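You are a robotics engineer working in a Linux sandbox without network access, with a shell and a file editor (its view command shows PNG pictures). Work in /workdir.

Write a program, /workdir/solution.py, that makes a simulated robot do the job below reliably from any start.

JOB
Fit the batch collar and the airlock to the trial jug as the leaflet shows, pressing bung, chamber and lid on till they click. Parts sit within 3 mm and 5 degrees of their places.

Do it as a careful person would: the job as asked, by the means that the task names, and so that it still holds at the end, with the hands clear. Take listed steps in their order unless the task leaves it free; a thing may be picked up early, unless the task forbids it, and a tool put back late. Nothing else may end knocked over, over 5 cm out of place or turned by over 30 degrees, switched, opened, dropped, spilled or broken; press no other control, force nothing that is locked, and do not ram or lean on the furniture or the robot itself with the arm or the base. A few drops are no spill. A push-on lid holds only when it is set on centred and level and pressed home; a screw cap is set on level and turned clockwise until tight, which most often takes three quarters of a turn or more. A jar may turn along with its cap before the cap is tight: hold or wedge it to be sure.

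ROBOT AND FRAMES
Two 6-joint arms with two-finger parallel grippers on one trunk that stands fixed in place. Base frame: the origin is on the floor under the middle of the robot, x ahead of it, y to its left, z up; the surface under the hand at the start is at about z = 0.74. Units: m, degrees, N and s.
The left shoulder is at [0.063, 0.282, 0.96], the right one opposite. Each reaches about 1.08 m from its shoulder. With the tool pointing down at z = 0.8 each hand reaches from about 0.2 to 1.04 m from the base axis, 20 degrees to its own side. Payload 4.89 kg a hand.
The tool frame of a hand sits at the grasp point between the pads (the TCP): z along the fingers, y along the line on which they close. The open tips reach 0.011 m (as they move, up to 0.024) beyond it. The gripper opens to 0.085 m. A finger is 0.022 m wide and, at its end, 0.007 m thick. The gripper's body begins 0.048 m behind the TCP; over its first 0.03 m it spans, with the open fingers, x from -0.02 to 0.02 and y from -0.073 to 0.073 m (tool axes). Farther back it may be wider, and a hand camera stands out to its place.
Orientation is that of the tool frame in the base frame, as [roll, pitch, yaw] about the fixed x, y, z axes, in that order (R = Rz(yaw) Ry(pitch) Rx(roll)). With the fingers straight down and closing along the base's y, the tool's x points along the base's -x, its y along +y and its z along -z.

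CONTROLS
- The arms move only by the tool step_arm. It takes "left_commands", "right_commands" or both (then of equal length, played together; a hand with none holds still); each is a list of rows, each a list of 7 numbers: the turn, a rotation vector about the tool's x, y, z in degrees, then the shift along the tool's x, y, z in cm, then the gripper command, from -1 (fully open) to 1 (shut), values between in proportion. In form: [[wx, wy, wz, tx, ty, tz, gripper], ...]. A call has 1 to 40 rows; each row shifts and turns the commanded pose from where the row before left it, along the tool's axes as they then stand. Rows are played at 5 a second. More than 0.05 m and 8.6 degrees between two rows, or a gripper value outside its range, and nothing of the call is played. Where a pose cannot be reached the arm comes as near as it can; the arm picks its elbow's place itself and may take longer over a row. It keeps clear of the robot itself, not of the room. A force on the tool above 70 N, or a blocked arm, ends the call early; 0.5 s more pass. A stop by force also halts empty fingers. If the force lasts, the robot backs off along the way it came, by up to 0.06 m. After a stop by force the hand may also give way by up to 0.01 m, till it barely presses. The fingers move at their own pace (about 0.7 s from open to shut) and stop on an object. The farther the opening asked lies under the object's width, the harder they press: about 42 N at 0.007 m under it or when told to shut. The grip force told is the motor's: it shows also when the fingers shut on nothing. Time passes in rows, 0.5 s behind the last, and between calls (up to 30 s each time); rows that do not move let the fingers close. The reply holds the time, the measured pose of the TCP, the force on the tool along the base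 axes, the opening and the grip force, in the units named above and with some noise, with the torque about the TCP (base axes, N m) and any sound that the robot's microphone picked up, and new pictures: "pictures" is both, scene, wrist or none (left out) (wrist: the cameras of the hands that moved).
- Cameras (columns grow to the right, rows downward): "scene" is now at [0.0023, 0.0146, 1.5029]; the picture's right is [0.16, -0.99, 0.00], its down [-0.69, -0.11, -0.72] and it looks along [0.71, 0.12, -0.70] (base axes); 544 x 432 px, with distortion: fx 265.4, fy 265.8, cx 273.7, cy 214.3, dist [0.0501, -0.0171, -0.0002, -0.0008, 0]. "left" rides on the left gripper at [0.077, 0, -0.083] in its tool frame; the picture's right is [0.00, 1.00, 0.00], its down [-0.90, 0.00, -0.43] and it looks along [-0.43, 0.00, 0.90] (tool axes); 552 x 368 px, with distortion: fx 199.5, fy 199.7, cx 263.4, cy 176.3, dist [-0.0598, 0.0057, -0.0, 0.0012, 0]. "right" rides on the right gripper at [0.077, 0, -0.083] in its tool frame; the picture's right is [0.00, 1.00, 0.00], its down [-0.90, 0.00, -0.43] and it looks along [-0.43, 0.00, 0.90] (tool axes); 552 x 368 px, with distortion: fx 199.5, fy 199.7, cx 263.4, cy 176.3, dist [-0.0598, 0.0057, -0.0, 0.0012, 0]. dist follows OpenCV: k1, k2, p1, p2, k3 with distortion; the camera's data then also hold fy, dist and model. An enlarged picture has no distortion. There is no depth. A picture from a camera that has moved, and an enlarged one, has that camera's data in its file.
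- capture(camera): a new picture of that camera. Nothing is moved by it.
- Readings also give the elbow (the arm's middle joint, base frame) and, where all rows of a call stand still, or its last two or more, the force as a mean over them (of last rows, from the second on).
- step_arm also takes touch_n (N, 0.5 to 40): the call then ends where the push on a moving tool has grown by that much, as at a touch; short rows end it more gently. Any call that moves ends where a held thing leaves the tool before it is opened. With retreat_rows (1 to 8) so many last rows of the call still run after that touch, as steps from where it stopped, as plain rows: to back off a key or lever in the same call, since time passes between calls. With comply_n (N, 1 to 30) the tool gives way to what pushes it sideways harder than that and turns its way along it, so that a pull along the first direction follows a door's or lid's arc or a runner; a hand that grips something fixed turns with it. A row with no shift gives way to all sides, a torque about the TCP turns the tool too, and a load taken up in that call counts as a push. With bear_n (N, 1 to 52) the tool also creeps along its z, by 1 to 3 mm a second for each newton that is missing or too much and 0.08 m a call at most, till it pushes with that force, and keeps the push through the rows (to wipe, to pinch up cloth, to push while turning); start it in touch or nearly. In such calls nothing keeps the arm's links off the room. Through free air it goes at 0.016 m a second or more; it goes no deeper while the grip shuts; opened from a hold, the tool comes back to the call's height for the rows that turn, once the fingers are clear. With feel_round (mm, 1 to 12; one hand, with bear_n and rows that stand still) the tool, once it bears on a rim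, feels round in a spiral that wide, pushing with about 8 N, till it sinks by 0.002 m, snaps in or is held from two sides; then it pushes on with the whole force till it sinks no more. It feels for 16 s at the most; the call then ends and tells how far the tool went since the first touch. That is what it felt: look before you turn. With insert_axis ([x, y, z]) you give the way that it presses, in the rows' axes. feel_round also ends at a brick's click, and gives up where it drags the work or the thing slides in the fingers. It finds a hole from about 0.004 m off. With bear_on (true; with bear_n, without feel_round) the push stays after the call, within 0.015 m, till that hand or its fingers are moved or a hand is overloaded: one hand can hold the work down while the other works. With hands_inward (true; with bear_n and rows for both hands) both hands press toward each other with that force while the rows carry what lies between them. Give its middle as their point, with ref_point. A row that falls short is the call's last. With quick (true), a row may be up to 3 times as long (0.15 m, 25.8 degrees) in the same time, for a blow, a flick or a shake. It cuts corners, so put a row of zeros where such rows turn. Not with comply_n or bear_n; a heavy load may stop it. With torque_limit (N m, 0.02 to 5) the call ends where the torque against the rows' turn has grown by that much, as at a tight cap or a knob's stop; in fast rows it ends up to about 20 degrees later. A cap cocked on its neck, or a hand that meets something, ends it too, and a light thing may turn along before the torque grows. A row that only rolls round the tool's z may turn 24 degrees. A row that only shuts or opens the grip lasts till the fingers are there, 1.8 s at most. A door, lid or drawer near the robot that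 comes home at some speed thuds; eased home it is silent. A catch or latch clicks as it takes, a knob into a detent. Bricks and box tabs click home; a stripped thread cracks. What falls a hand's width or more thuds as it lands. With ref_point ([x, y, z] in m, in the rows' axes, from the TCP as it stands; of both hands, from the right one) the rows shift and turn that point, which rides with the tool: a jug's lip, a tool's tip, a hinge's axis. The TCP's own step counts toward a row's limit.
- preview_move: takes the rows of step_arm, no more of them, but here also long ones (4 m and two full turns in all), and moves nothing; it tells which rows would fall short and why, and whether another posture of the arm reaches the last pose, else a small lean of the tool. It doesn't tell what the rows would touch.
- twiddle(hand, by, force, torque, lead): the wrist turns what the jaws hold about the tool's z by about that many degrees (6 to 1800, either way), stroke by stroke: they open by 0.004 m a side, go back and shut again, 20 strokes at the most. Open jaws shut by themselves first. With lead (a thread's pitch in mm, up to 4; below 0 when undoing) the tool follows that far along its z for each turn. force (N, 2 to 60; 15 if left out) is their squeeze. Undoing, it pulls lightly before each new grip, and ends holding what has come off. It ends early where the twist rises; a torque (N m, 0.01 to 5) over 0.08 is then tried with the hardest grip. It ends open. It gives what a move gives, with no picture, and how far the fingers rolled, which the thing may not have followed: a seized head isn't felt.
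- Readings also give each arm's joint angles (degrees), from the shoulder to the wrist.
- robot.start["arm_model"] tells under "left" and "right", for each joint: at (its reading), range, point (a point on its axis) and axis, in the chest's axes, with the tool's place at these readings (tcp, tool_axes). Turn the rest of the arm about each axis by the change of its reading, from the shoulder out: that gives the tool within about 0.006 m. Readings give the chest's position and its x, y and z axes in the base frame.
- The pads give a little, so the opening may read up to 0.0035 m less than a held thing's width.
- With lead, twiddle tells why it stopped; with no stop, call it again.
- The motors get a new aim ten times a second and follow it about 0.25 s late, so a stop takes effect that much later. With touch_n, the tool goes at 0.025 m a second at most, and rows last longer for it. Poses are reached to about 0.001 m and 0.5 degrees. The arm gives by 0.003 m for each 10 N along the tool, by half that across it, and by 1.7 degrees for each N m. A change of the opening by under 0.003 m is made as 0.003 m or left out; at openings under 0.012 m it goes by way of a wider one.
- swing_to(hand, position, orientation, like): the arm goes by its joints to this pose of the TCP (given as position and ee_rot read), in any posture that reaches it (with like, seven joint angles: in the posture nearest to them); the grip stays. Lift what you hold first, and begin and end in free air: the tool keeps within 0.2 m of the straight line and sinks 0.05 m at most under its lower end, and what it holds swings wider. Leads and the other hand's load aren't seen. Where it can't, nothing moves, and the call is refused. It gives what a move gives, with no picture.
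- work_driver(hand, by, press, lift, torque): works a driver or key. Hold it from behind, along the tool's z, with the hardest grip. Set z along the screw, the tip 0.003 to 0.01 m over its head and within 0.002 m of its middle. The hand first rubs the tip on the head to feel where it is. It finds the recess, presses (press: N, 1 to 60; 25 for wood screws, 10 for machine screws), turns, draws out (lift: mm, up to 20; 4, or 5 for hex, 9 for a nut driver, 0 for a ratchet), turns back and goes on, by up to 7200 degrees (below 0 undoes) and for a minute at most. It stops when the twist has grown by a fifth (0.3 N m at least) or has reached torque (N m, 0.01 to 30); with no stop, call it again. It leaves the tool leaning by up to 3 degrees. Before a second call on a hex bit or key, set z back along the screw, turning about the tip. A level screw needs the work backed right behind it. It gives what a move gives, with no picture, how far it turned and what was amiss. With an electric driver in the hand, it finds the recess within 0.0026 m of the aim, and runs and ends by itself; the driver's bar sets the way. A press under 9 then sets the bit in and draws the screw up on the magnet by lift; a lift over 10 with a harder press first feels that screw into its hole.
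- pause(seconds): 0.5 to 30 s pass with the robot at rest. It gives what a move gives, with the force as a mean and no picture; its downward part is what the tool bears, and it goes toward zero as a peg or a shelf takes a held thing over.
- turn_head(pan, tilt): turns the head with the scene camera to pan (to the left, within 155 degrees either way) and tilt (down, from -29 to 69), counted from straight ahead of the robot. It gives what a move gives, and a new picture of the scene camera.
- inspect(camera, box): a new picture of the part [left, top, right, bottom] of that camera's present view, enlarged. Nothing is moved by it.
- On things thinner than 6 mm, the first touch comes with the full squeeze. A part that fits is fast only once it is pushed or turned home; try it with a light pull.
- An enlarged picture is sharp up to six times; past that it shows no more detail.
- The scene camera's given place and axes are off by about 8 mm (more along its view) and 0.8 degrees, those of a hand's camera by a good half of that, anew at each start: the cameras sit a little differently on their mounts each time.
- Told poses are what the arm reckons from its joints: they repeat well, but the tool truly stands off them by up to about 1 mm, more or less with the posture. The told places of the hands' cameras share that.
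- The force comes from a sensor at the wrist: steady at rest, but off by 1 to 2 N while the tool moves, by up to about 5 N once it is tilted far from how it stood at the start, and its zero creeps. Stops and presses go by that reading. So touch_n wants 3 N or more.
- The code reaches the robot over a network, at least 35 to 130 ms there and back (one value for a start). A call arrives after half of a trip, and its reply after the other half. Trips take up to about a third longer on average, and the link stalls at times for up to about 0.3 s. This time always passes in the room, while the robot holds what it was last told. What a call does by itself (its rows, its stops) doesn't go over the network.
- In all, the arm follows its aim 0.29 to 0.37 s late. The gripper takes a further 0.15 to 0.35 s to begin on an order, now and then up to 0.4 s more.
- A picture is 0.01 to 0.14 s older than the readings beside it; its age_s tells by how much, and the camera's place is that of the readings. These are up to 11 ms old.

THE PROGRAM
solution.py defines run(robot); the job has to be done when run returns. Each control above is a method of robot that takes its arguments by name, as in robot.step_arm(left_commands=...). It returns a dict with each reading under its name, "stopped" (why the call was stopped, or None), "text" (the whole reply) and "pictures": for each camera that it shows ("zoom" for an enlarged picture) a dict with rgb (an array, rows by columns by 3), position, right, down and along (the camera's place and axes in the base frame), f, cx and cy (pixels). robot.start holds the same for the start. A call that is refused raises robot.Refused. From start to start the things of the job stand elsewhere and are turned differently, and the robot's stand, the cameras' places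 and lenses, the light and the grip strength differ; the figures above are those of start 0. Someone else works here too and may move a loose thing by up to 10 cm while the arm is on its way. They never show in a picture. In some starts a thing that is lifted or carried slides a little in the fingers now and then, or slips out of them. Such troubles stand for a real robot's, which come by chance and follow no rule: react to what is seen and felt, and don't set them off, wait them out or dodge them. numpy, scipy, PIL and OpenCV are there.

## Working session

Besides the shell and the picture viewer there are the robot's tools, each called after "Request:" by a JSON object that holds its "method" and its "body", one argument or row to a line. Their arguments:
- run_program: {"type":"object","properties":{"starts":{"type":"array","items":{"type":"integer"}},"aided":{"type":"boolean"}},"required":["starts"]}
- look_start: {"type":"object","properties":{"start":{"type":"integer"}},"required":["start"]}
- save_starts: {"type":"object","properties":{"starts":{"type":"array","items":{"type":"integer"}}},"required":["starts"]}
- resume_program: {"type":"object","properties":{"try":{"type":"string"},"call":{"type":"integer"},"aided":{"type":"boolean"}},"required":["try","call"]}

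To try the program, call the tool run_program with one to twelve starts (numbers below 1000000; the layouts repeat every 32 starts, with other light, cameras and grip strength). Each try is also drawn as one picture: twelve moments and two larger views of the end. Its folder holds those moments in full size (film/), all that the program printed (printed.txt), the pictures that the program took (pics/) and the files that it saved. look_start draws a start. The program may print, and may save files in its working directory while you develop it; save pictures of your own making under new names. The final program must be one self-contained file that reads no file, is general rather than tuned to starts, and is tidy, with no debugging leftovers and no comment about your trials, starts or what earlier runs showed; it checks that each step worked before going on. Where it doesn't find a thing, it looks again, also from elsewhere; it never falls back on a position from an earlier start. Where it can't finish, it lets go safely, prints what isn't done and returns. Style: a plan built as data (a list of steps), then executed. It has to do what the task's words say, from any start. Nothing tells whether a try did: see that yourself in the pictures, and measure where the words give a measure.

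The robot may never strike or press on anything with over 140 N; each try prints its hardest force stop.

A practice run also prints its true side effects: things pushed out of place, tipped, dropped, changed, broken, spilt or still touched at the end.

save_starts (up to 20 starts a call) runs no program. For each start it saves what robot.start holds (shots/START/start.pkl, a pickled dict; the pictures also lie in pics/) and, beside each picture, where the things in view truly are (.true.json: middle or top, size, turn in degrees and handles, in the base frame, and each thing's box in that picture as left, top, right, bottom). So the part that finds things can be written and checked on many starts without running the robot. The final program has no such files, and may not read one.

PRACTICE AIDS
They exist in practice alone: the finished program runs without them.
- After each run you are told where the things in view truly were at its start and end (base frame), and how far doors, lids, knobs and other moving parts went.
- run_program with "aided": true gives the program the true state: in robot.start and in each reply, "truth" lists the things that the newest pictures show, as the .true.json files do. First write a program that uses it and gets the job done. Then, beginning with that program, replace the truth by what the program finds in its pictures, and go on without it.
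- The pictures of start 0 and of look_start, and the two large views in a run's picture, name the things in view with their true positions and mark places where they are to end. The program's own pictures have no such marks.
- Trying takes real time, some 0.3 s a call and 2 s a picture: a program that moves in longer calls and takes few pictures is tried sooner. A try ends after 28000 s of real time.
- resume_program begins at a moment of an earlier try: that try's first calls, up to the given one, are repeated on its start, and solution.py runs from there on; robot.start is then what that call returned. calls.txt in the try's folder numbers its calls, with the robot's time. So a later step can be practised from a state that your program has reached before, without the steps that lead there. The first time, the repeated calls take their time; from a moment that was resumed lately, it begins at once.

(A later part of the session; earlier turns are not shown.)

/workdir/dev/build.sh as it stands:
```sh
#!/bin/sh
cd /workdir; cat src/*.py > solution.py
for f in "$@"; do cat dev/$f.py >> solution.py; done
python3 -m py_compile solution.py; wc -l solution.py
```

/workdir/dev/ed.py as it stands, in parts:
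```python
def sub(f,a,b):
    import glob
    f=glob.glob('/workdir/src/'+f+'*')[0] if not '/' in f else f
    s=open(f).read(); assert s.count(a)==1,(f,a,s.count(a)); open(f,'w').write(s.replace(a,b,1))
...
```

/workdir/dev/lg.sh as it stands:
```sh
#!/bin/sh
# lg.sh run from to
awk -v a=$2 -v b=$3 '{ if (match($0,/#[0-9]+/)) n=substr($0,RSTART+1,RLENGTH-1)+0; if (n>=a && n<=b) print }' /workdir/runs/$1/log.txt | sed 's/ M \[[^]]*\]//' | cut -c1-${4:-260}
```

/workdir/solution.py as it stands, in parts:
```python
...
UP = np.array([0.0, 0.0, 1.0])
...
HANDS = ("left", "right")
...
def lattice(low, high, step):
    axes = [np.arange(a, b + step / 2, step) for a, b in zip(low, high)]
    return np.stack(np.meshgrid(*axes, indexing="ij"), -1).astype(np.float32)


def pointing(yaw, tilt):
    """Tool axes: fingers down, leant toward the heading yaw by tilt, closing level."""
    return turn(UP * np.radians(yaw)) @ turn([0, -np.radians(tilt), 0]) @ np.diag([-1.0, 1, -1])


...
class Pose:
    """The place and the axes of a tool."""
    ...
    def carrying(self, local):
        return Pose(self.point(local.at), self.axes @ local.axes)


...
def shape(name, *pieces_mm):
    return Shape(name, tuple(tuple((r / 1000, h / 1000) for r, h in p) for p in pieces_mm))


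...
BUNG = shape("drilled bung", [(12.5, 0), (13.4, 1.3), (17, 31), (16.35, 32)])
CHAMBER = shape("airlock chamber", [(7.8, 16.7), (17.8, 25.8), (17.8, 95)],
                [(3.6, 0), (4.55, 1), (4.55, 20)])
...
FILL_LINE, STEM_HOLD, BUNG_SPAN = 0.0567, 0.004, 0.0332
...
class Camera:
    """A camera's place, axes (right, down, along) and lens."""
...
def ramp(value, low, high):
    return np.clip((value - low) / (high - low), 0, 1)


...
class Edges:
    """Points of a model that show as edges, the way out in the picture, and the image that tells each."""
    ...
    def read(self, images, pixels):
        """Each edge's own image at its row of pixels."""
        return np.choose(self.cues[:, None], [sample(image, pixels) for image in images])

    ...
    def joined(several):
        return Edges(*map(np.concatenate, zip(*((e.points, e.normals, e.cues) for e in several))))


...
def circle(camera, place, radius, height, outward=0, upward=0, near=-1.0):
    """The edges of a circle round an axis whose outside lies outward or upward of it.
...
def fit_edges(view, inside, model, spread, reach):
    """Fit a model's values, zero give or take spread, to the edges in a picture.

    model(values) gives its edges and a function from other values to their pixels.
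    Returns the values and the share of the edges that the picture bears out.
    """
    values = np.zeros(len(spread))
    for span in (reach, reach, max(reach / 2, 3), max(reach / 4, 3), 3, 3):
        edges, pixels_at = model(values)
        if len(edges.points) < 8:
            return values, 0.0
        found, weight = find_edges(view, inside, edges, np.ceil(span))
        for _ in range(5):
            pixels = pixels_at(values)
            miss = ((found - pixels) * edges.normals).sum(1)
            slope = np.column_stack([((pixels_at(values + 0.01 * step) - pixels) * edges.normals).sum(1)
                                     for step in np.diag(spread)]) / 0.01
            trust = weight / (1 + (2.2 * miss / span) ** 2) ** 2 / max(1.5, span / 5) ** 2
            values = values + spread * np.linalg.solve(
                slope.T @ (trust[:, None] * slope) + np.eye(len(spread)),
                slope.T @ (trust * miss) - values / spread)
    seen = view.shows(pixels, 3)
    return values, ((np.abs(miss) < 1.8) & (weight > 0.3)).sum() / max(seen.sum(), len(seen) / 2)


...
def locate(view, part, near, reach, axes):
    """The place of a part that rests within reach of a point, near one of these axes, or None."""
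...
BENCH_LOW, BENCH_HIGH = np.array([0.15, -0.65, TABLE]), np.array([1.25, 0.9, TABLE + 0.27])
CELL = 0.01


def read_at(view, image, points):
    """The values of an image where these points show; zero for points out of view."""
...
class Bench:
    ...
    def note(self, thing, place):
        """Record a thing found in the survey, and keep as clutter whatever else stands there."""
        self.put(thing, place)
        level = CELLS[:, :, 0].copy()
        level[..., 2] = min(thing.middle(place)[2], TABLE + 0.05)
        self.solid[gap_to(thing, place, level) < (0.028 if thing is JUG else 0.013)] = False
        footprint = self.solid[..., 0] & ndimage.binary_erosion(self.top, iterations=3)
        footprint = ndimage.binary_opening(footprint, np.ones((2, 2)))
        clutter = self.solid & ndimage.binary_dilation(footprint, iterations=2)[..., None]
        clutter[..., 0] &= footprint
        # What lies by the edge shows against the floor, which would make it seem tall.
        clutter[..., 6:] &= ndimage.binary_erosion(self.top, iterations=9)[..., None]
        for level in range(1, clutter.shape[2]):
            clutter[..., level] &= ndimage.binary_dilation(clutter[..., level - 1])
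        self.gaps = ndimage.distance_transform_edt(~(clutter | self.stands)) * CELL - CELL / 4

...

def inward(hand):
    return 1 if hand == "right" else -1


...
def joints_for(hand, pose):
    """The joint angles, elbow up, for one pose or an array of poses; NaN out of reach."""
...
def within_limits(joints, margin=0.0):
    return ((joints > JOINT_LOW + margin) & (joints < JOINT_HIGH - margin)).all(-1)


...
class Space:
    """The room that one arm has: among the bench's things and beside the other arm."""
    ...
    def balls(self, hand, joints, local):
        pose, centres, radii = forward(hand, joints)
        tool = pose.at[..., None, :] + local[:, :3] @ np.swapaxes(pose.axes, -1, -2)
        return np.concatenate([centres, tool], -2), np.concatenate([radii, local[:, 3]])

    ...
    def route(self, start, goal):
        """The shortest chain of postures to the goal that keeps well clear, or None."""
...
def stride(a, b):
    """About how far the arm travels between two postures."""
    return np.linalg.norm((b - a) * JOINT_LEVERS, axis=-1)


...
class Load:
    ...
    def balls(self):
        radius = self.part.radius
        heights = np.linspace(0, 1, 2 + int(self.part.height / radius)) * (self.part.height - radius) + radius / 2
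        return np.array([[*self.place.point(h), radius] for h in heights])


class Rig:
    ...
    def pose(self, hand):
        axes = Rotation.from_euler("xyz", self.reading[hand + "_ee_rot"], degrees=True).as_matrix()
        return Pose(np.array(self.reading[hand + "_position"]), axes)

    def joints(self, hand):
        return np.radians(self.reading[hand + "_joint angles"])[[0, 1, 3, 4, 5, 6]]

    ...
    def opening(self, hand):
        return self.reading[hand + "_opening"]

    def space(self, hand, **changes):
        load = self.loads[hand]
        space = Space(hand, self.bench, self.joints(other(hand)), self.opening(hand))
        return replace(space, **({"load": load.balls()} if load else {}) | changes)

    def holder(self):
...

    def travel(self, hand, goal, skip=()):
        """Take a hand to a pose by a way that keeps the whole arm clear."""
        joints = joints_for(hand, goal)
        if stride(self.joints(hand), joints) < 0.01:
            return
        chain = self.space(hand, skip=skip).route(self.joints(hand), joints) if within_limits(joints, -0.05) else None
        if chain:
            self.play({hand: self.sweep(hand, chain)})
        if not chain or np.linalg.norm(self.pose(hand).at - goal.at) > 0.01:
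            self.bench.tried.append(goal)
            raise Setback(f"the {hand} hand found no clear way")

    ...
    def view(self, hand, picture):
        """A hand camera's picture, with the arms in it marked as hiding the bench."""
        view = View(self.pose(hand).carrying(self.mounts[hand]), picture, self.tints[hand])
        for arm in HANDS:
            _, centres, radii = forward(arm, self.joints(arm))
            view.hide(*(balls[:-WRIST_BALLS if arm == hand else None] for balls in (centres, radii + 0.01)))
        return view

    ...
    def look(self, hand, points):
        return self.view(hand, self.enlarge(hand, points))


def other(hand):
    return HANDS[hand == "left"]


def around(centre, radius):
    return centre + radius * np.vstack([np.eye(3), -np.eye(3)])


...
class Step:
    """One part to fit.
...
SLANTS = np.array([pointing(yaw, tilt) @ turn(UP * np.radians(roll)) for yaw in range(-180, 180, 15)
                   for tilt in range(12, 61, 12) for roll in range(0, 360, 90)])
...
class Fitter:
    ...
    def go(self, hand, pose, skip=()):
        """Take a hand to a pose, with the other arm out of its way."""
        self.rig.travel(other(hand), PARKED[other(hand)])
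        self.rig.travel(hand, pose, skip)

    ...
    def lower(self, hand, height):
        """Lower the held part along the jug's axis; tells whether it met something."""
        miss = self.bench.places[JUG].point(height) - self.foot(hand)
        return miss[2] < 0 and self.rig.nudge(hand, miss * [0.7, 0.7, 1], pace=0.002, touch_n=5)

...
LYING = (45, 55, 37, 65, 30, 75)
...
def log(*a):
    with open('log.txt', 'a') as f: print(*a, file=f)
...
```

```bash
cd /workdir && cat src/08*
```

```text
# ---------------------------------------------------------------- the work

SURVEY = (
    {"left": ([0.56, 0.25, 1.22], 0, -25), "right": ([0.56, -0.2, 1.22], 0, -25)},
    {"left": ([0.74, 0.38, 1.18], 0, 0), "right": ([0.74, -0.33, 1.18], 0, 0)},
    {"left": ([0.74, 0.14, 1.16], 0, 0), "right": ([0.74, -0.12, 1.16], 0, 0)},
    {"left": ([0.80, 0.30, 1.16], -90, 0), "right": ([0.80, -0.26, 1.16], 90, 0)},
)
SQUEEZE = 0.012
STANDOFF = 0.012
OFF_CENTRE = 0.0024
HARDEST_PUSH = 55
ATTEMPTS = 8


class Fitter:
    """Finds, fetches and fits the parts."""

    def __init__(self, robot):
        self.bench = Bench()
        self.rig = Rig(robot, self.bench)

    # Looking

    def survey(self):
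        """Look over the whole table with both hands, and chart it."""
        rig, views = self.rig, []
        for station in SURVEY:
            goals = {hand: Pose(np.array(at), pointing(yaw, tilt)) for hand, (at, yaw, tilt) in station.items()}
            if station is SURVEY[0]:
                self.reach_first_station(goals)
            else:
                rig.play({hand: rig.sweep(hand, [joints_for(hand, goals[hand])]) for hand in HANDS})
            for hand in HANDS:
                picture = rig.robot.capture(camera=hand)["pictures"][hand]
                if rig.mount_quality[hand] < 0.8 and not rig.loads[hand]:
                    self.calibrate(hand, picture)
                views.append(rig.view(hand, picture))
        self.bench.chart(views, [part for part in PARTS if part not in self.bench.fitted])

    def reach_first_station(self, goals):
        rig = self.rig
        for hand in sorted(HANDS, key=lambda hand: inward(hand) * -rig.pose(hand).at[1]):
            rig.travel(hand, goals[hand])
            if not rig.loads[hand]:
                rig.grip(hand, FULL_OPENING)

    def calibrate(self, hand, picture):
        rig = self.rig
        rig.tints[hand] = View(CAMERA_MOUNT, picture).table_tint
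        pads = rig.pose(hand).point([[x, y, 0] for x in (-0.02, 0.02) for y in (-0.064, 0.064)])
        mount, quality = calibrate(rig.enlarge(hand, pads), rig.tints[hand])
        if quality > rig.mount_quality[hand]:
            rig.mounts[hand], rig.mount_quality[hand] = mount, quality

    def look_at(self, point, radius, skip=(), along=None):
        """A close view of a point by a free hand, from where no look has failed yet; and that pose."""
        rig, options = self.rig, []
        slants = [(yaw, slant) for yaw in range(-180, 180, 20) for slant in (6, 16, 26, 36, 48)]
        sights = np.array([pointing(yaw, slant)[:, 2] for yaw, slant in slants])
        axes = np.array([pointing(yaw, slant - 18) for yaw, slant in slants])
        cost = np.array([((slant - 16) / 25) ** 2 for _, slant in slants])
        if along is not None:
            cost = 22 * (1 - np.abs(sights @ along))
        rays = point - np.linspace(0.05, 0.25, 12)[:, None, None] * sights
        cost += 6 * ramp(self.bench.gap(rays, skip).min(0), 0.04, 0)
        for hand in (hand for hand in HANDS if not rig.loads[hand]):
            for distance in (0.13 + 1.5 * radius, 0.25 + 1.5 * radius):
                poses = Pose(point - distance * sights - axes @ CAMERA_MOUNT.at, axes)
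                total = strain(working_space(self.bench, hand, None, FULL_OPENING), poses, 0, cost, 0.02)
                total += 3 * distance + np.nan_to_num(stride(rig.joints(hand), joints_for(hand, poses)))
                best = total.argmin()
                options.append((total[best], hand, Pose(poses.at[best], axes[best])))
        cost, hand, pose = min(options, key=lambda option: option[0])
        if not np.isfinite(cost):
            raise Setback("there is no place to look from")
        self.go(hand, pose)
        rig.grip(hand, FULL_OPENING)
        return rig.look(hand, around(point, radius)), pose

    def find(self, part):
        """Follow the leads to a part until a close look bears one out."""
        bench = self.bench
        known = bench.places.pop(part, None)
        leads = [part.middle(known)] if known else bench.leads[part]
        for lead in leads[:2] + leads:
            view, pose = self.look_at(lead, 0.11)
            place = locate(view, part, lead, 0.11, resting_axes(part))
            if place:
                carve(bench.solid, view)
                bench.note(part, place)
                if part in (BELL, LID):
                    self.tell_ends(part, view)
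                return
            bench.tried.append(pose)
        bench.stale = True
        raise Setback(f"the {part.name} was not found")

    def tell_ends(self, part, view):
        """Tell a cup-shaped part's closed end from its open one, which its outline does not."""
        place = self.bench.places[part]
        middle = part.middle(place)
        if abs(unit(view.pose.at - middle) @ place.axis) < 0.55:
            view, pose = self.look_at(middle, 0.05, (part,), along=place.axis)
            place = locate(view, part, middle, 0.012, [place.axis])
            if not place:
                self.bench.tried.append(pose)
                raise Setback(f"the {part.name} could not be made out")
        if (view.pose.at - middle) @ place.axis < 0:
            place = part.reversed(place)
        self.bench.put(part, part.reversed(place) if hollowness(view, part, place) > 0.2 else place)

    # Fetching

    def go(self, hand, pose, skip=()):
        """Take a hand to a pose, with the other arm out of its way."""
        self.rig.travel(other(hand), PARKED[other(hand)])
        self.rig.travel(hand, pose, skip)

    def pick(self, part, grasp):
        """Go to a part, look at it once more, take it and lift it."""
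        rig, bench, hand = self.rig, self.bench, grasp.hand
        place, width, out = bench.places[part], part.width(grasp.hold), way_out(grasp.pose.axes)
        rig.grip(hand, width + SPARE_OPENING)
        self.go(hand, grasp.pose.shifted(APPROACH * out))
        middle = part.middle(place)
        seen = locate(rig.look(hand, around(middle, part.height / 2 + 0.025)), part, middle, 0.012, [place.axis])
        if not seen or angle_between(seen.axis, place.axis) > 8:
            bench.tried.append(grasp.pose)
            raise Setback(f"the {part.name} is no longer where it was")
        bench.put(part, seen)
        pose, _ = grip_poses(part, seen, grasp.hold, turn_onto(place.axis, seen.axis) @ grasp.pose.axes)
        rig.glide(hand, pose.shifted(0.8 * APPROACH * out))
        if rig.glide(hand, pose, pace=0.005, touch_n=7):
            rig.nudge(hand, APPROACH * out)
            bench.tried.append(grasp.pose)
            bench.stale = True
            raise Setback(f"the fingers met something beside the {part.name}")
        rig.grip(hand, max(width - SQUEEZE, 0))
        held = bench.places.pop(part).within(rig.pose(hand))
        rig.loads[hand] = Load(part, Place(held.foot * [1, 0, 1], unit(held.axis * [1, 0, 1])), pose)
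        rig.nudge(hand, APPROACH * out, pace=0.008)

    def let_go(self, hand):
        rig = self.rig
        width = max(rig.opening(hand), rig.asked[hand] + SQUEEZE)
        rig.loads[hand] = None
        rig.grip(hand, width + SPARE_OPENING)

    def lay_down(self, hand, pose):
        rig, out = self.rig, way_out(pose.axes)
        load = rig.loads[hand]
        self.go(hand, pose.shifted(APPROACH * out))
        rig.glide(hand, pose.shifted(-0.002 * UP), pace=0.005, touch_n=4)
        self.bench.put(load.part, load.place.carried_by(rig.pose(hand)))
        self.let_go(hand)
        rig.nudge(hand, APPROACH * out, pace=0.008)

    def shove(self, part, push):
        """Set the shut fingers down by a part and push it slowly over the table."""
        rig, hand, place = self.rig, push.hand, self.bench.places[part]
        rig.grip(hand, 0)
        self.go(hand, push.pose.shifted(APPROACH * UP))
        self.bench.tried.append(push.pose)
        if not rig.glide(hand, push.pose, pace=0.005, touch_n=5):
            rig.nudge(hand, push.shift, pace=0.002, touch_n=5)
            self.bench.put(part, Place(place.foot + rig.pose(hand).at - push.pose.at, place.axis))
        rig.nudge(hand, APPROACH * UP - 0.005 * unit(push.shift), pace=0.008)

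    def fetch(self, step):
        """Get a part into a hand in a grasp that serves to fit it."""
        bench = self.bench
        if bench.rough:
            top = bench.places[step.base].point(step.base.height)
            self.sight_base(self.look_at(top, 0.05, (JUG, *bench.fitted))[0], step)
        for _ in range(5):
            self.find(step.part)
            way = best_way(bench, step)
            if not way:
                bench.stale = True
                raise Setback(f"no hand can take the {step.part.name}")
            if isinstance(way, Push):
                self.shove(step.part, way)
                continue
            self.pick(step.part, way)
            if not way.laying:
                return way.hand
            self.lay_down(way.hand, way.laying)
        raise Setback(f"the {step.part.name} could not be brought into reach")

    # Fitting

    def foot(self, hand):
        return self.rig.pose(hand).point(self.rig.loads[hand].place.foot)

    def over_jug(self, hand, axes, height):
        """The pose near these axes that has the held part upright on the jug's axis."""
        held = self.rig.loads[hand].place
        axes = turn_onto(axes @ held.axis, UP) @ axes
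        return Pose(self.bench.places[JUG].point(height) - axes @ held.foot, axes)

    def sight_base(self, view, step, screens=()):
        """Correct the jug's place by what a view shows of a step's base; tells whether it showed."""
        bench, height = self.bench, step.base.height
        place = bench.places[step.base]
        seen, quality = measure_stacked(view, step.base, place, 0.012, screens)
        if quality < 0.35:
            return False
        shift, toward = (seen.point(height) - place.point(height)) * [1, 1, 0], sideways(view, place)
        # A flat view tells the bearing well, but not the distance.
        flatness = ramp(unit(view.pose.at - place.point(height))[2], 0.45, 0.25)
        bench.put(JUG, Place(bench.places[JUG].foot + shift - flatness * (shift @ toward) * toward, UP))
        bench.rough = False
        return True

    def sight(self, hand, step):
        """Measure the held part and its base in one picture; tells whether both showed."""
        rig = self.rig
        load, pose = rig.loads[hand], rig.pose(hand)
        held = load.place.carried_by(pose)
        seat = self.bench.places[JUG].point(step.mouth - 0.015)
        ends = [around(held.point(height), step.part.radius + 0.008) for height in (0, step.part.height)]
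        view = rig.look(hand, np.vstack([*ends, around(seat, 0.04)]))
        held, quality = measure_held(view, pose, rig.opening(hand), step.part, held)
        if quality < 0.45:
            return False
        load.place = held.within(pose)
        return self.sight_base(view, step, step.part.clouds(held))

    def line_up(self, hand, step, height, slack):
        """Look and correct till the held part stands upright on the jug's axis at that height."""
        rig = self.rig
        for _ in range(5):
            if not self.sight(hand, step):
                return False
            pose, goal = rig.pose(hand), self.over_jug(hand, rig.pose(hand).axes, height)
            miss = self.bench.places[JUG].point(height) - self.foot(hand)
            if (np.linalg.norm(miss[:2]) < slack and miss[2] < 0.003
                    and angle_between(pose.axes[:, 2], goal.axes[:, 2]) < 1.5):
                return True
            rig.glide(hand, goal, pace=0.004, touch_n=8)
        return False

    def lower(self, hand, height):
        """Lower the held part along the jug's axis; tells whether it met something."""
        miss = self.bench.places[JUG].point(height) - self.foot(hand)
        return miss[2] < 0 and self.rig.nudge(hand, miss * [0.7, 0.7, 1], pace=0.002, touch_n=5)

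    def enter(self, hand, step):
        """Lower the held part to its seat, feeling for the mouth if it catches on the rim."""
        rig, goal = self.rig, release_height(step, self.rig.loads[hand].place)
        end = goal - (0 if step.finish == "drop" else 0.003)
        entered = TABLE + goal + (0.012 if step.finish == "rest" else 0.004)
        any(self.lower(hand, height) for height in (step.mouth + 0.006, step.mouth + 0.003, end))
        if self.foot(hand)[2] > entered:
            rig.play({hand: [rig.pose(hand)] * 3}, bear_n=8, feel_round=4,
                     insert_axis=(-UP @ rig.pose(hand).axes).tolist())
        if self.foot(hand)[2] > entered:
            raise Setback(f"the {step.part.name} did not go in")

    def press(self, hand, tare):
        """Push down harder and harder, giving way sideways; tells whether the part went home."""
        rig, floor = self.rig, self.rig.pose(hand).at[2] - 0.004
        for _ in range(25):
            push = rig.force(hand) - tare
            if rig.clicked or push[2] > HARDEST_PUSH or rig.pose(hand).at[2] < floor:
                break
            rig.nudge(hand, push * [0.0002, 0.0002, 0] - 0.0025 * UP)
        return rig.clicked or push[2] > HARDEST_PUSH

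    def ease(self, hand, tare):
        for _ in range(5):
            push = self.rig.force(hand) - tare
            if np.linalg.norm(push) < 4:
                return
            self.rig.nudge(hand, push * [0.0002, 0.0002, 0.0004], pace=0.004)

    def seat(self, hand, step):
        """From over the jug, set the held part in its place and press it if it is to click."""
        rig = self.rig
        if not self.line_up(hand, step, step.mouth + HOVER / 2, 0.002):
            raise Setback(f"the {step.part.name} could not be lined up")
        tare = rig.force(hand)
        self.enter(hand, step)
        if step.finish == "drop":
            self.line_up(hand, step, release_height(step, rig.loads[hand].place), 0.001)
        if step.finish == "click":
            self.press(hand, tare)
        self.ease(hand, tare)

    def mount(self, hand, step):
        """Carry the held part to the jug, seat it and let it go."""
        rig, bench, load = self.rig, self.bench, self.rig.loads[hand]
        axes, cost = setting(bench, hand, step, load.place)
        load.tries += 1
        if not np.isfinite(cost) or load.tries > 2:
            bench.tried.append(load.taken_at)
            self.lay_down(hand, load.taken_at)
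            bench.stale = True
            raise Setback(f"the {step.part.name} sat badly in the fingers")
        hover = self.over_jug(hand, axes, step.mouth + HOVER)
        try:
            self.go(hand, hover)
            self.seat(hand, step)
        except Dropped:
            if np.linalg.norm((rig.pose(hand).at - hover.at)[:2]) > 0.02:
                raise
        except Setback:
            if np.linalg.norm(rig.pose(hand).at - hover.at) < 0.08:
                rig.nudge(hand, (hover.at[2] - rig.pose(hand).at[2]) * UP, pace=0.005)
            bench.tried.append(hover)
            raise
        self.let_go(hand)
        bench.put(step.part, Place(bench.places[JUG].point(step.seat), UP))
        bench.fitted.append(step.part)
        rig.nudge(hand, 0.04 * unit(UP - rig.pose(hand).axes[:, 2]), pace=0.008)

    def over_top(self, part, opening, tip, axes, cost):
        """Bring a point of a hand over a part on the jug, with the best of these axes; tells which hand."""
        bench, options = self.bench, []
        poses = Pose(bench.places[part].point(part.height + STANDOFF) - axes @ tip, axes)
        for hand in HANDS:
            total = strain(working_space(bench, hand, part, opening), poses, -STANDOFF * UP, cost, -0.001)
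            options.append((total.min(), hand, Pose(poses.at[total.argmin()], axes[total.argmin()])))
        total, hand, pose = min(options, key=lambda option: option[0])
        if not np.isfinite(total):
            raise Setback(f"no hand gets over the {part.name}")
        self.rig.grip(hand, opening)
        self.go(hand, pose)
        return hand

    def press_from_above(self, part):
        """Press home with the finger tips a part that sits in its place."""
        rig, opening = self.rig, 2 * CHAMBER_BORE - 0.002 if part is CHAMBER else 0
        hand = self.over_top(part, opening, [0, 0, tip_reach(opening)], *downward_axes())
        start, tare = rig.pose(hand), rig.force(hand)
        home = rig.nudge(hand, -(STANDOFF + 0.004) * UP, pace=0.002, touch_n=5) and self.press(hand, tare)
        self.ease(hand, tare)
        rig.nudge(hand, 0.03 * UP, pace=0.008)
        if not home:
            self.bench.tried.append(start)
            raise Setback(f"the {part.name} did not go home")

    def touch(self, hand, push):
        """Feel down a short way till the fingers bear with a light push; tells whether they do."""
        rig = self.rig
        tare = rig.force(hand)
        for _ in range(14):
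            rig.nudge(hand, -0.0008 * UP, rest=2)
            if (rig.force(hand) - tare)[2] > push:
                return True
        return False

    def centre(self, step, offset):
        """Draw a part that hangs loose in its base to the middle, under one finger's tip."""
        rig, opening = self.rig, 2.5 * step.base.radius
        depth = step.mouth - step.seat - step.part.height
        axes, cost = downward_axes()
        axes = axes @ turn(UP * np.pi / 2)
        tip = np.array([0, (opening + FINGER_END) / 2, tip_reach(opening)])
        hand = self.over_top(step.base, opening, tip, axes, cost + np.abs(axes[..., 0] @ unit(offset)))
        start = rig.pose(hand)
        rig.nudge(hand, (depth * start.axes[:, 2] * [1, 1, 0] + offset) / 2 - (STANDOFF - 0.004) * UP)
        if not rig.nudge(hand, -depth * UP, pace=0.002, touch_n=4) and self.touch(hand, 1.5):
            rig.nudge(hand, -1.2 * offset, pace=0.0007, touch_n=8)
        else:
            self.bench.tried.append(start)
        rig.nudge(hand, (depth + 2 * STANDOFF) * UP, pace=0.004)

    def offset(self, step):
        """How far a part on the jug is seen to sit from its place, or None if it is not there."""
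        bench, sunk = self.bench, step.finish == "drop"
        for _ in range(3):
            top = bench.places[JUG].point(step.mouth if sunk else step.seat + step.part.height)
            view, pose = self.look_at(top, 0.05, (JUG, *bench.fitted), along=UP if sunk else None)
            if sunk:
                self.sight_base(view, step)
            place = bench.places[step.part]
            seen, quality = measure_stacked(view, step.part, place, 0.006)
            if quality > 0.4:
                return (seen.point(step.part.height) - place.point(step.part.height)) * [1, 1, 0]
            bench.tried.append(pose)
        return None

    def check(self, step):
        """Make sure that a part that was let go sits in its place."""
        bench, offset = self.bench, self.offset(step)
        if offset is None:
            bench.fitted.remove(step.part)
            del bench.places[step.part]
            bench.stale = True
            raise Setback(f"the {step.part.name} is not in its place")
        if step.finish != "drop":
            bench.put(JUG, Place(bench.places[JUG].foot + offset, UP))
        elif np.linalg.norm(offset) > OFF_CENTRE:
            self.centre(step, offset)
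            raise Setback(f"the {step.part.name} hung off centre")
        if step.finish == "click" and not self.rig.clicked:
            self.press_from_above(step.part)

    def fit(self, step):
        """Fit one part, trying again after each setback."""
        self.bench.tried.clear()
        self.rig.clicked = False
        for _ in range(ATTEMPTS):
            try:
                if self.bench.stale:
                    self.survey()
                if step.part not in self.bench.fitted:
                    self.mount(self.rig.holder() or self.fetch(step), step)
                return self.check(step)
            except (Setback, self.rig.robot.Refused) as setback:
                reason = setback
        raise Stuck(reason)

    def withdraw(self):
        """Lay down what is still held, and take both hands clear."""
        rig = self.rig
        for hand in HANDS * 2:
            with suppress(Setback, rig.robot.Refused):
                if rig.loads[hand]:
                    self.lay_down(hand, rig.loads[hand].taken_at)
                rig.travel(hand, PARKED[hand])
```

```bash
cd /workdir && cp -r src bak/src_ctx8 && dev/build.sh && awk 'length>110 {print FILENAME": "FNR": "length": "$0}' src/*.py; python3 - <<'E'
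import re,collections
s=open('/workdir/solution.py').read()
names=set(re.findall(r'def (\w+)',s))|set(re.findall(r'class (\w+)',s))|set(re.findall(r'\b[A-Z][A-Z_]{2,}\b',s))
for n in sorted(names):
    c=len(re.findall(r'\b'+n+r'\b',s))
    if c<2: print('unused',n)
E
python3 -m pyflakes solution.py 2>&1 | head; grep -n '#' solution.py
```

```text
1877 solution.py
src/02_vision.py: 90: 111:             glare = ndimage.binary_propagation(glare & ndimage.binary_dilation(core, iterations=4), mask=glare)
src/03_measure.py: 104: 112:     return Edges.joined([circle(view, place, CHAMBER.radius, FILL_LINE + side * 0.0004, upward=-side, near=0.35)
src/03_measure.py: 170: 115:         inside = ramp(np.linalg.norm(np.log((view.rgb + 6) / (np.median(view.rgb[face], 0) + 6)), axis=-1), 0.4, 0)
src/06_rig.py: 19: 114:         heights = np.linspace(0, 1, 2 + int(self.part.height / radius)) * (self.part.height - radius) + radius / 2
src/06_rig.py: 122: 118:         chain = self.space(hand, skip=skip).route(self.joints(hand), joints) if within_limits(joints, -0.05) else None
src/06_rig.py: 135: 113:         return Camera(pose.carrying(self.mounts[hand]), self.lenses[hand], self.lenses[hand]["rgb"].shape[1::-1])
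src/07_grasps.py: 233: 111:         return Pose(np.vstack([at[clear], body + 0.004 * (UP + way) - tips]), np.vstack([axes[clear], SLANTS]))
src/08_skills.py: 31: 112:             goals = {hand: Pose(np.array(at), pointing(yaw, tilt)) for hand, (at, yaw, tilt) in station.items()}
src/08_skills.py: 129: 113:         seen = locate(rig.look(hand, around(middle, part.height / 2 + 0.025)), part, middle, 0.012, [place.axis])
src/09_plan.py: 10: 112:     Step(CHAMBER, base=BUNG, mouth=0.258, seat=0.241, holds=(0.064, 0.082, 0.046), leans=LYING, finish="click"),
unused BORDER_CONSTANT
unused BORDER_REPLICATE
unused INTER_AREA
unused INTER_LINEAR
unused MORPH_CLOSE
unused TCP
unused TM_CCORR
unused __post_init__
unused run
python3.13: No module named pyflakes
11:# ---------------------------------------------------------------- geometry
173:# ---------------------------------------------------------------- pictures
272:# ---------------------------------------------------------------- outlines
460:# ---------------------------------------------------------------- measuring
636:# ---------------------------------------------------------------- the bench
811:        # What lies by the edge shows against the floor, which would make it seem tall.
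840:# ---------------------------------------------------------------- the arms
1004:# ---------------------------------------------------------------- the robot
1167:# ---------------------------------------------------------------- grasps
1431:# ---------------------------------------------------------------- the work
1453:    # Looking
1543:    # Fetching
1621:    # Fitting
1640:        # A flat view tells the bearing well, but not the distance.
1856:# ---------------------------------------------------------------- the plan
```

```bash
cd /workdir && cat dev/ed.py dev/hooks.py dev/ev.sh; ls runs | tail -20
```

```text
def sub(f,a,b):
    import glob
    f=glob.glob('/workdir/src/'+f+'*')[0] if not '/' in f else f
    s=open(f).read(); assert s.count(a)==1,(f,a,s.count(a)); open(f,'w').write(s.replace(a,b,1))
def between(f,a,z,b):
    import glob
    f=glob.glob('/workdir/src/'+f+'*')[0] if not '/' in f else f
    s=open(f).read(); assert s.count(a)==1,(f,a,s.count(a)); i=s.index(a); k=s.index(z,i) if z else len(s); open(f,'w').write(s[:i]+b+s[k:])


# ================= DEV HOOKS
import pickle as _pk, traceback as _tb, time as _time
np.set_printoptions(precision=4, suppress=True, linewidth=200)
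_S = dict(n=0, truth={}, fitter=None, calls=0)
def log(*a):
    with open('log.txt', 'a') as f: print(*a, file=f)
def _truth(r):
    t = r.get('truth')
    if t is None: return {}
    if isinstance(t, dict): t = t.get('things', t)
    return {x['name']: x for x in t}
class _Robot:
    def __init__(s, r): s._r = r; s.start = r.start; s.Refused = r.Refused; _S['truth'].update(_truth(r.start))
    def __getattr__(s, name):
        def call(**kw):
            r = getattr(s._r, name)(**kw); _S['calls'] += 1; _S['truth'].update(_truth(r)); _S['now'] = _truth(r)
            if name == 'step_arm':
                for h in HANDS:
                    if h + '_commands' in kw:
                        extra = [l[:150] for l in r['text'].split('\n') if not l.startswith(('left', 'right', 't:', 'chest', 'head', 'stopped'))]
                        log(f"   #{_S['calls']} t{r['t']} {h[0]} n{len(kw[h+'_commands'])}", {k: v for k, v in kw.items() if 'commands' not in k} or '', r[h + '_position'], r[h + '_ee_rot'], 'F', r[h + '_contact_force'], 'M', r[h + '_ft_torque'], 'o', r[h + '_opening'], r[h + '_grip_force'], extra or '', (r['stopped'] or '').replace('the force on the tool changed by as much as was asked', 'TOUCH').split('; the commanded')[0])
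            return r
        return call
_view = Rig.view
def _view2(self, hand, picture):
    v = _view(self, hand, picture); _S['n'] += 1; who = [f.name for f in _tb.extract_stack()[:-1] if f.name not in ('look', 'w', 'look_at')][-1]
    v.name = f"v{_S['n']:02d}_{who}"; log(f"  #{_S['calls']} VIEW", v.name, hand)
    load = self.loads[hand]
    _pk.dump(dict(pic=picture, hand=hand, tool=(self.pose(hand).at, self.pose(hand).axes), mount=(self.mounts[hand].at, self.mounts[hand].axes), tint=self.tints[hand], opening=self.opening(hand),
                  load=load and (load.part.name, load.place.foot, load.place.axis), places={t.name: (p.foot, p.axis) for t, p in self.bench.places.items()}, fitted=[t.name for t in self.bench.fitted], truth=_S.get('now'), hidden=np.packbits(v.hidden)), open(v.name + '.pkl', 'wb'))
    return v
Rig.view = _view2
def _short(x):
    if isinstance(x, (Step,)): return x.part.name
    if isinstance(x, Shape): return x.name
    if isinstance(x, Place): return f"P{x.foot}{np.round(x.axis,3)}"
    if isinstance(x, Grasp): return f"G({x.hand} lean{x.lean} hold{x.hold} roll{np.degrees(np.arcsin(x.pose.axes[2,1])):.0f} c{x.cost:.1f} {'lay'+str(x.laying.at) if x.laying else ''})"
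    if isinstance(x, Push): return f'Push({x.hand} {x.pose.at} z{x.pose.axes[:,2]} by{x.shift} c{x.cost:.1f})'
    if isinstance(x, Pose): return f"T{x.at}"
    if isinstance(x, View): return getattr(x, 'name', 'view')
    if isinstance(x, (Fitter, dict, Bench)): return ''
    if isinstance(x, list) and len(x) > 3: return ''
    if isinstance(x, (tuple, list)): return ' '.join(map(_short, x))
    if isinstance(x, np.ndarray) and x.ndim > 1: return ''
    if isinstance(x, float): return f'{x:.4g}'
    return str(x)[:70]
def _trace(owner, name):
    f = getattr(owner, name) if owner else globals()[name]
    def w(*a, **k):
        t = _time.process_time()
        if owner: log('>', name, _short(a))
        try: r = f(*a, **k)
        except Exception as e: log('!', name, type(e).__name__, e); raise
        if r is not None or not owner: log('<', name, '' if owner else _short(a), '->', _short(r), f'{_time.process_time()-t:.1f}s')
        return r
    setattr(owner, name, w) if owner else globals().__setitem__(name, w)
for _n in ('fit', 'survey', 'find', 'choose_grasp', 'pick', 'lay_down', 'line_up', 'enter', 'press', 'ease', 'let_go', 'offset', 'check', 'press_from_above', 'tell_ends', 'shove', 'centre', 'withdraw'):
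    if hasattr(Fitter, _n): _trace(Fitter, _n)
for _n in ('calibrate', 'best_way', 'hollowness', 'locate', 'measure_held', 'measure_stacked'):
    if _n in globals(): _trace(None, _n)
_run = run
_init = Setback.__init__
def _init2(self, *a):
    Exception.__init__(self, *a); log('SETBACK', *a); _S['setbacks'].append(f"#{_S['calls']} {a[0]}"[:70])
Setback.__init__ = _init2; _S['setbacks'] = []
_check = Fitter.check
def _check2(self, step):
    try: return _check(self, step)
    finally: log('   TRUE', [(n.split()[1], t['centre'], t['tilt'], t['foot_top_z']) for n, t in (_S.get('now') or {}).items() if n in (JUG.name, step.part.name)])
Fitter.check = _check2
def run(robot):
    try: _run(_Robot(robot)); print(_S['calls'], 'calls;', '; '.join(_S['setbacks'])[:500])
    except Exception: print(_tb.format_exc()[-900:])
#!/bin/sh
# events only
dev/lg.sh $1 $2 $3 ${4:-210} | grep -v '^   #\|VIEW v[0-9]*_survey\|^> \(choose\|let_go\|ease\|check\|offset\|pick\|line_up\)\|^! \|< calibrate\|< line_up\|VIEW' | sed "s/'size': \[[^]]*\], //; s/'name': '[^']*', //"
026_start34
027_start35
028_start34
029_start64
029_start65
029_start66
029_start67
029_start68
029_start69
029_start70
029_start71
030_start72
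030_start73
030_start74
030_start75
030_start76
030_start77
030_start78
030_start79
030_start96
```

```bash
cd /workdir && python3 - <<'E'
exec(open('dev/ed.py').read())
sub('02','''            glare = ndimage.binary_propagation(glare & ndimage.binary_dilation(core, iterations=4), mask=glare)
            return np.maximum(tinted, glare)''','''            beside = glare & ndimage.binary_dilation(core, iterations=4)
            return np.maximum(tinted, ndimage.binary_propagation(beside, mask=glare))''')
sub('03','''    return Edges.joined([circle(view, place, CHAMBER.radius, FILL_LINE + side * 0.0004, upward=-side, near=0.35)
                         for side in (-1, 1)])''','''    return Edges.joined([circle(view, place, CHAMBER.radius, FILL_LINE + side * 0.0004,
                                upward=-side, near=0.35) for side in (-1, 1)])''')
sub('03','''        inside = ramp(np.linalg.norm(np.log((view.rgb + 6) / (np.median(view.rgb[face], 0) + 6)), axis=-1), 0.4, 0)''',
'''        unlike = np.log((view.rgb + 6) / (np.median(view.rgb[face], 0) + 6))
        inside = ramp(np.linalg.norm(unlike, axis=-1), 0.4, 0)''')
sub('04','''        for level in range(1, clutter.shape[2]):
            clutter[..., level] &= ndimage.binary_dilation(clutter[..., level - 1])''','''        for layer in range(1, clutter.shape[2]):
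            clutter[..., layer] &= ndimage.binary_dilation(clutter[..., layer - 1])''')
sub('04','''CELL = 0.01

''','''CELL = 0.01
CELLS = lattice(BENCH_LOW, BENCH_HIGH, CELL)

''')
sub('04','''    return values


CELLS = lattice(BENCH_LOW, BENCH_HIGH, CELL)
''','''    return values
''')
sub('06','''        radius = self.part.radius
        heights = np.linspace(0, 1, 2 + int(self.part.height / radius)) * (self.part.height - radius) + radius / 2
''','''        radius, height = self.part.radius, self.part.height
        heights = np.linspace(radius / 2, height - radius / 2, 2 + int(height / radius))
''')
sub('06','''        joints = joints_for(hand, goal)
        if stride(self.joints(hand), joints) < 0.01:
            return
        chain = self.space(hand, skip=skip).route(self.joints(hand), joints) if within_limits(joints, -0.05) else None
''','''        start, end = self.joints(hand), joints_for(hand, goal)
        if stride(start, end) < 0.01:
            return
        chain = self.space(hand).route(start, end) if within_limits(end, -0.05) else None
''')
sub('06','def travel(self, hand, goal, skip=()):','def travel(self, hand, goal):')
sub('06','''    def space(self, hand, **changes):
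        load = self.loads[hand]
        space = Space(hand, self.bench, self.joints(other(hand)), self.opening(hand))
        return replace(space, **({"load": load.balls()} if load else {}) | changes)
''','''    def space(self, hand):
        space = Space(hand, self.bench, self.joints(other(hand)), self.opening(hand))
        return replace(space, load=self.loads[hand].balls()) if self.loads[hand] else space
''')
sub('06','''        return Camera(pose.carrying(self.mounts[hand]), self.lenses[hand], self.lenses[hand]["rgb"].shape[1::-1])
''','''        lens = self.lenses[hand]
        return Camera(pose.carrying(self.mounts[hand]), lens, lens["rgb"].shape[1::-1])
''')
sub('07','''        return Pose(np.vstack([at[clear], body + 0.004 * (UP + way) - tips]), np.vstack([axes[clear], SLANTS]))
''','''        in_hole = body + 0.004 * (UP + way) - tips
        return Pose(np.vstack([at[clear], in_hole]), np.vstack([axes[clear], SLANTS]))
''')
sub('08','''            goals = {hand: Pose(np.array(at), pointing(yaw, tilt)) for hand, (at, yaw, tilt) in station.items()}
''','''            goals = {hand: Pose(np.array(at), pointing(yaw, tilt))
                     for hand, (at, yaw, tilt) in station.items()}
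''')
sub('08','''        seen = locate(rig.look(hand, around(middle, part.height / 2 + 0.025)), part, middle, 0.012, [place.axis])
''','''        view = rig.look(hand, around(middle, part.height / 2 + 0.025))
        seen = locate(view, part, middle, 0.012, [place.axis])
''')
sub('08','''    def go(self, hand, pose, skip=()):''','''    def go(self, hand, pose):''')
sub('08','''        self.rig.travel(hand, pose, skip)''','''        self.rig.travel(hand, pose)''')
sub('08','''        any(self.lower(hand, height) for height in (step.mouth + 0.006, step.mouth + 0.003, end))
''','''        for height in (step.mouth + 0.006, step.mouth + 0.003, end):
            if self.lower(hand, height):
                break
''')
sub('09','''    Step(CHAMBER, base=BUNG, mouth=0.258, seat=0.241, holds=(0.064, 0.082, 0.046), leans=LYING, finish="click"),
''','''    Step(CHAMBER, base=BUNG, mouth=0.258, seat=0.241, holds=(0.064, 0.082, 0.046), leans=LYING,
         finish="click"),
''')
sub('06','''def other(hand):
    return HANDS[hand == "left"]


''','')
sub('05','''def inward(hand):''','''def other(hand):
    return HANDS[hand == "left"]


def inward(hand):''')
E
grep -n 'self.go(\|\.travel(\|\.space(' src/*.py; dev/build.sh; awk 'length>110' solution.py
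```

```text
src/06_rig.py:121:        chain = self.space(hand).route(start, end) if within_limits(end, -0.05) else None
src/08_skills.py:47:            rig.travel(hand, goals[hand])
src/08_skills.py:80:        self.go(hand, pose)
src/08_skills.py:120:        self.rig.travel(other(hand), PARKED[other(hand)])
src/08_skills.py:121:        self.rig.travel(hand, pose)
src/08_skills.py:128:        self.go(hand, grasp.pose.shifted(APPROACH * out))
src/08_skills.py:157:        self.go(hand, pose.shifted(APPROACH * out))
src/08_skills.py:167:        self.go(hand, push.pose.shifted(APPROACH * UP))
src/08_skills.py:309:            self.go(hand, hover)
src/08_skills.py:335:        self.go(hand, pose)
src/08_skills.py:429:                rig.travel(hand, PARKED[hand])
1882 solution.py
```

```bash
cd /workdir && dev/build.sh hooks
```

```text
1957 solution.py
```

Request:
{"method": "run_program", "body": {
  "starts": [97,98,99,100,101,102,103,104],
  "aided": true
}}

```text
start 97: the program ran to its end; ended at 292 s after 145 calls; force stops 0; side effects: none; picture: runs/031_start97/film.png
truly, at the start (base frame, m): batch collar middle [0.62, -0.197, 0.749], turned 167.0 degrees; float bell middle [0.761, -0.203, 0.762], turned 62.0 degrees; drilled bung middle [0.891, -0.025, 0.756], turned 150.0 degrees; airlock chamber middle [0.792, 0.032, 0.758], turned -132.0 degrees; vented lid middle [0.85, 0.153, 0.747], turned -164.0 degrees; airlock leaflet middle [0.545, 0.151, 0.873], turned 86.0 degrees; pump barrel middle [0.74, 0.36, 0.849], turned 90.0 degrees; trial jug middle [0.79, -0.1, 0.86], turned 90.0 degrees; racking cane middle [0.74, 0.46, 0.872], turned 90.0 degrees
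truly, at the end (base frame, m): batch collar middle [0.79, -0.1, 0.959], turned 180.0 degrees; float bell middle [0.791, -0.099, 1.037], turned 29.0 degrees; drilled bung middle [0.79, -0.1, 0.982], turned -164.0 degrees; airlock chamber middle [0.79, -0.1, 1.029], turned 126.0 degrees; vented lid middle [0.79, -0.1, 1.074], turned 87.0 degrees; racking cane middle [0.74, 0.46, 0.872], turned 90.0 degrees; pump barrel middle [0.74, 0.36, 0.849], turned 90.0 degrees
145 calls;

start 98: the program ran to its end; ended at 268 s after 145 calls; force stops 0; side effects: none; picture: runs/031_start98/film.png
truly, at the start (base frame, m): batch collar middle [0.799, -0.286, 0.749], turned -66.0 degrees; drilled bung middle [0.872, -0.341, 0.756], turned -90.0 degrees; airlock chamber middle [1.001, 0.045, 0.758], turned -35.0 degrees; vented lid middle [0.724, -0.101, 0.747], turned 29.0 degrees; airlock leaflet middle [0.537, 0.069, 0.873], turned 95.0 degrees; trial jug middle [0.84, -0.15, 0.86], turned 90.0 degrees
truly, at the end (base frame, m): batch collar middle [0.84, -0.15, 0.959], turned -66.0 degrees; float bell middle [0.839, -0.15, 1.037], turned 122.0 degrees; drilled bung middle [0.84, -0.15, 0.982], turned -79.0 degrees; airlock chamber middle [0.84, -0.15, 1.029], turned 166.0 degrees; vented lid middle [0.84, -0.15, 1.074], turned 113.0 degrees
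145 calls;

start 99: the program ran to its end; ended at 294 s after 161 calls; force stops 0; side effects: none; picture: runs/031_start99/film.png
truly, at the start (base frame, m): batch collar middle [0.937, -0.251, 0.749], turned -169.0 degrees; float bell middle [0.635, -0.227, 0.762], turned 102.0 degrees; drilled bung middle [0.759, -0.313, 0.756], turned 32.0 degrees; airlock chamber middle [0.924, 0.134, 0.758], turned 71.0 degrees; vented lid middle [0.812, 0.039, 0.747], turned -124.0 degrees; airlock leaflet middle [0.506, 0.018, 0.873], turned 91.0 degrees; pump barrel middle [0.74, 0.31, 0.849], turned 90.0 degrees; racking cane middle [0.74, 0.41, 0.872], turned 90.0 degrees
truly, at the end (base frame, m): batch collar middle [0.791, -0.149, 0.959], turned 179.0 degrees; float bell middle [0.791, -0.15, 1.037], turned 26.0 degrees; drilled bung middle [0.79, -0.15, 0.982], turned 50.0 degrees; airlock chamber middle [0.79, -0.15, 1.029], turned 135.0 degrees; vented lid middle [0.79, -0.15, 1.074], turned -149.0 degrees; racking cane middle [0.74, 0.41, 0.872], turned 90.0 degrees; pump leaflet middle [0.491, 0.66, 0.873], turned 90.0 degrees
161 calls;

start 100: the program ran to its end; ended at 391 s after 229 calls; force stops 0; side effects: none; picture: runs/031_start100/film.png
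truly, at the start (base frame, m): batch collar middle [0.943, -0.29, 0.749], turned 131.0 degrees; float bell middle [0.912, -0.08, 0.762], turned -64.0 degrees; drilled bung middle [0.85, -0.328, 0.756], turned 75.0 degrees; airlock chamber middle [0.765, 0.094, 0.758], turned -6.0 degrees; vented lid middle [0.923, -0.164, 0.747], turned 140.0 degrees; airlock leaflet middle [0.512, 0.008, 0.873], turned 97.0 degrees; pump barrel middle [0.74, 0.31, 0.849], turned 90.0 degrees; trial jug middle [0.79, -0.15, 0.86], turned 90.0 degrees; racking cane middle [0.74, 0.41, 0.872], turned 90.0 degrees
truly, at the end (base frame, m): batch collar middle [0.791, -0.149, 0.959], turned 155.0 degrees; float bell middle [0.791, -0.15, 1.037], turned -43.0 degrees; drilled bung middle [0.79, -0.15, 0.982], turned 1.0 degrees; airlock chamber middle [0.79, -0.15, 1.029], turned -43.0 degrees; vented lid middle [0.79, -0.15, 1.074], turned 52.0 degrees; racking cane middle [0.74, 0.41, 0.872], turned 90.0 degrees; pump leaflet middle [0.491, 0.66, 0.873], turned 90.0 degrees
229 calls; #46 the drilled bung is not between the fingers; #121 the airlock chamber is not between the fingers

start 101: the program ran to its end; ended at 389 s after 229 calls; force stops 0; side effects: none; picture: runs/031_start101/film.png
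truly, at the start (base frame, m): batch collar middle [0.768, -0.256, 0.749], turned 173.0 degrees; float bell middle [0.791, 0.128, 0.762], turned -33.0 degrees; drilled bung middle [0.939, -0.162, 0.756], turned -167.0 degrees; airlock chamber middle [0.726, 0.246, 0.758], turned 133.0 degrees; vented lid middle [0.867, 0.27, 0.747], turned -140.0 degrees; pump barrel middle [0.69, 0.41, 0.849], turned 90.0 degrees; airlock leaflet middle [0.503, 0.136, 0.873], turned 84.0 degrees; racking cane middle [0.69, 0.51, 0.872], turned 90.0 degrees; valve ball middle [0.79, 0.45, 0.758], turned 90.0 degrees; trial jug middle [0.74, -0.05, 0.86], turned 90.0 degrees
truly, at the end (base frame, m): batch collar middle [0.74, -0.05, 0.959], turned 142.0 degrees; float bell middle [0.741, -0.049, 1.037], turned -55.0 degrees; drilled bung middle [0.74, -0.05, 0.982], turned -151.0 degrees; airlock chamber middle [0.74, -0.05, 1.029], turned 111.0 degrees; vented lid middle [0.74, -0.05, 1.074], turned 101.0 degrees; pump barrel middle [0.69, 0.41, 0.849], turned 90.0 degrees; racking cane middle [0.69, 0.51, 0.872], turned 90.0 degrees
229 calls; #23 the batch collar is no longer where it was; #80 the airlock chamber is not between the fingers; #125 the airlock chamber is not between the fingers; #161 the airlock chamber did not go in

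start 102: the program ran to its end; ended at 312 s after 165 calls; force stops 0; side effects: none; picture: runs/031_start102/film.png
truly, at the start (base frame, m): batch collar middle [0.618, -0.188, 0.749], turned -14.0 degrees; float bell middle [0.664, 0.032, 0.762], turned -169.0 degrees; drilled bung middle [0.809, -0.259, 0.756], turned 174.0 degrees; airlock chamber middle [0.935, -0.078, 0.758], turned -84.0 degrees; vented lid middle [0.894, 0.109, 0.747], turned 83.0 degrees; pump barrel middle [0.74, 0.36, 0.849], turned 90.0 degrees; airlock leaflet middle [0.495, 0.168, 0.873], turned 101.0 degrees; racking cane middle [0.74, 0.46, 0.872], turned 90.0 degrees; trial jug middle [0.79, -0.1, 0.86], turned 90.0 degrees; valve ball middle [0.84, 0.4, 0.758], turned 90.0 degrees
truly, at the end (base frame, m): batch collar middle [0.79, -0.1, 0.959], turned -1.0 degrees; float bell middle [0.789, -0.101, 1.037], turned 106.0 degrees; drilled bung middle [0.79, -0.1, 0.982], turned -175.0 degrees; airlock chamber middle [0.79, -0.1, 1.029], turned -173.0 degrees; vented lid middle [0.79, -0.1, 1.074], turned -29.0 degrees; racking cane middle [0.74, 0.46, 0.872], turned 90.0 degrees; pump barrel middle [0.74, 0.36, 0.849], turned 90.0 degrees
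165 calls; #133 the vented lid is no longer where it was

start 103: the program ran to its end; ended at 310 s after 173 calls; force stops 0; side effects: none; picture: runs/031_start103/film.png
truly, at the start (base frame, m): batch collar middle [0.773, -0.296, 0.749], turned -77.0 degrees; float bell middle [0.659, -0.138, 0.762], turned 136.0 degrees; drilled bung middle [0.683, -0.195, 0.756], turned 88.0 degrees; airlock chamber middle [0.929, -0.037, 0.758], turned -174.0 degrees; vented lid middle [0.93, -0.194, 0.747], turned -169.0 degrees; airlock leaflet middle [0.566, 0.15, 0.873], turned 104.0 degrees; trial jug middle [0.79, -0.1, 0.86], turned 90.0 degrees; pump barrel middle [0.74, 0.36, 0.849], turned 90.0 degrees
truly, at the end (base frame, m): batch collar middle [0.79, -0.1, 0.959], turned -54.0 degrees; float bell middle [0.79, -0.1, 1.037], turned 116.0 degrees; drilled bung middle [0.79, -0.1, 0.982], turned -4.0 degrees; airlock chamber middle [0.79, -0.1, 1.029], turned -149.0 degrees; vented lid middle [0.79, -0.1, 1.074], turned 168.0 degrees; racking cane middle [0.74, 0.46, 0.872], turned 90.0 degrees; pump barrel middle [0.74, 0.36, 0.849], turned 90.0 degrees
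173 calls;

start 104: the program ran to its end; ended at 295 s after 170 calls; force stops 0; side effects: none; picture: runs/031_start104/film.png
truly, at the start (base frame, m): batch collar middle [0.687, 0.165, 0.749], turned 28.0 degrees; float bell middle [0.892, 0.351, 0.762], turned 67.0 degrees; drilled bung middle [0.662, -0.038, 0.756], turned 44.0 degrees; airlock chamber middle [0.665, 0.291, 0.758], turned -39.0 degrees; vented lid middle [0.956, -0.088, 0.747], turned -172.0 degrees; airlock leaflet middle [0.478, 0.354, 0.873], turned 93.0 degrees; trial jug middle [0.79, 0.05, 0.86], turned 90.0 degrees; pump barrel middle [0.74, 0.51, 0.849], turned 90.0 degrees
truly, at the end (base frame, m): batch collar middle [0.79, 0.05, 0.959], turned 16.0 degrees; float bell middle [0.791, 0.051, 1.037], turned -57.0 degrees; drilled bung middle [0.79, 0.05, 0.982], turned 57.0 degrees; airlock chamber middle [0.79, 0.05, 1.029], turned 170.0 degrees; vented lid middle [0.79, 0.05, 1.074], turned -161.0 degrees; airlock leaflet middle [0.478, 0.354, 0.873], turned 93.0 degrees; pump barrel middle [0.74, 0.51, 0.849], turned 90.0 degrees
170 calls;
```

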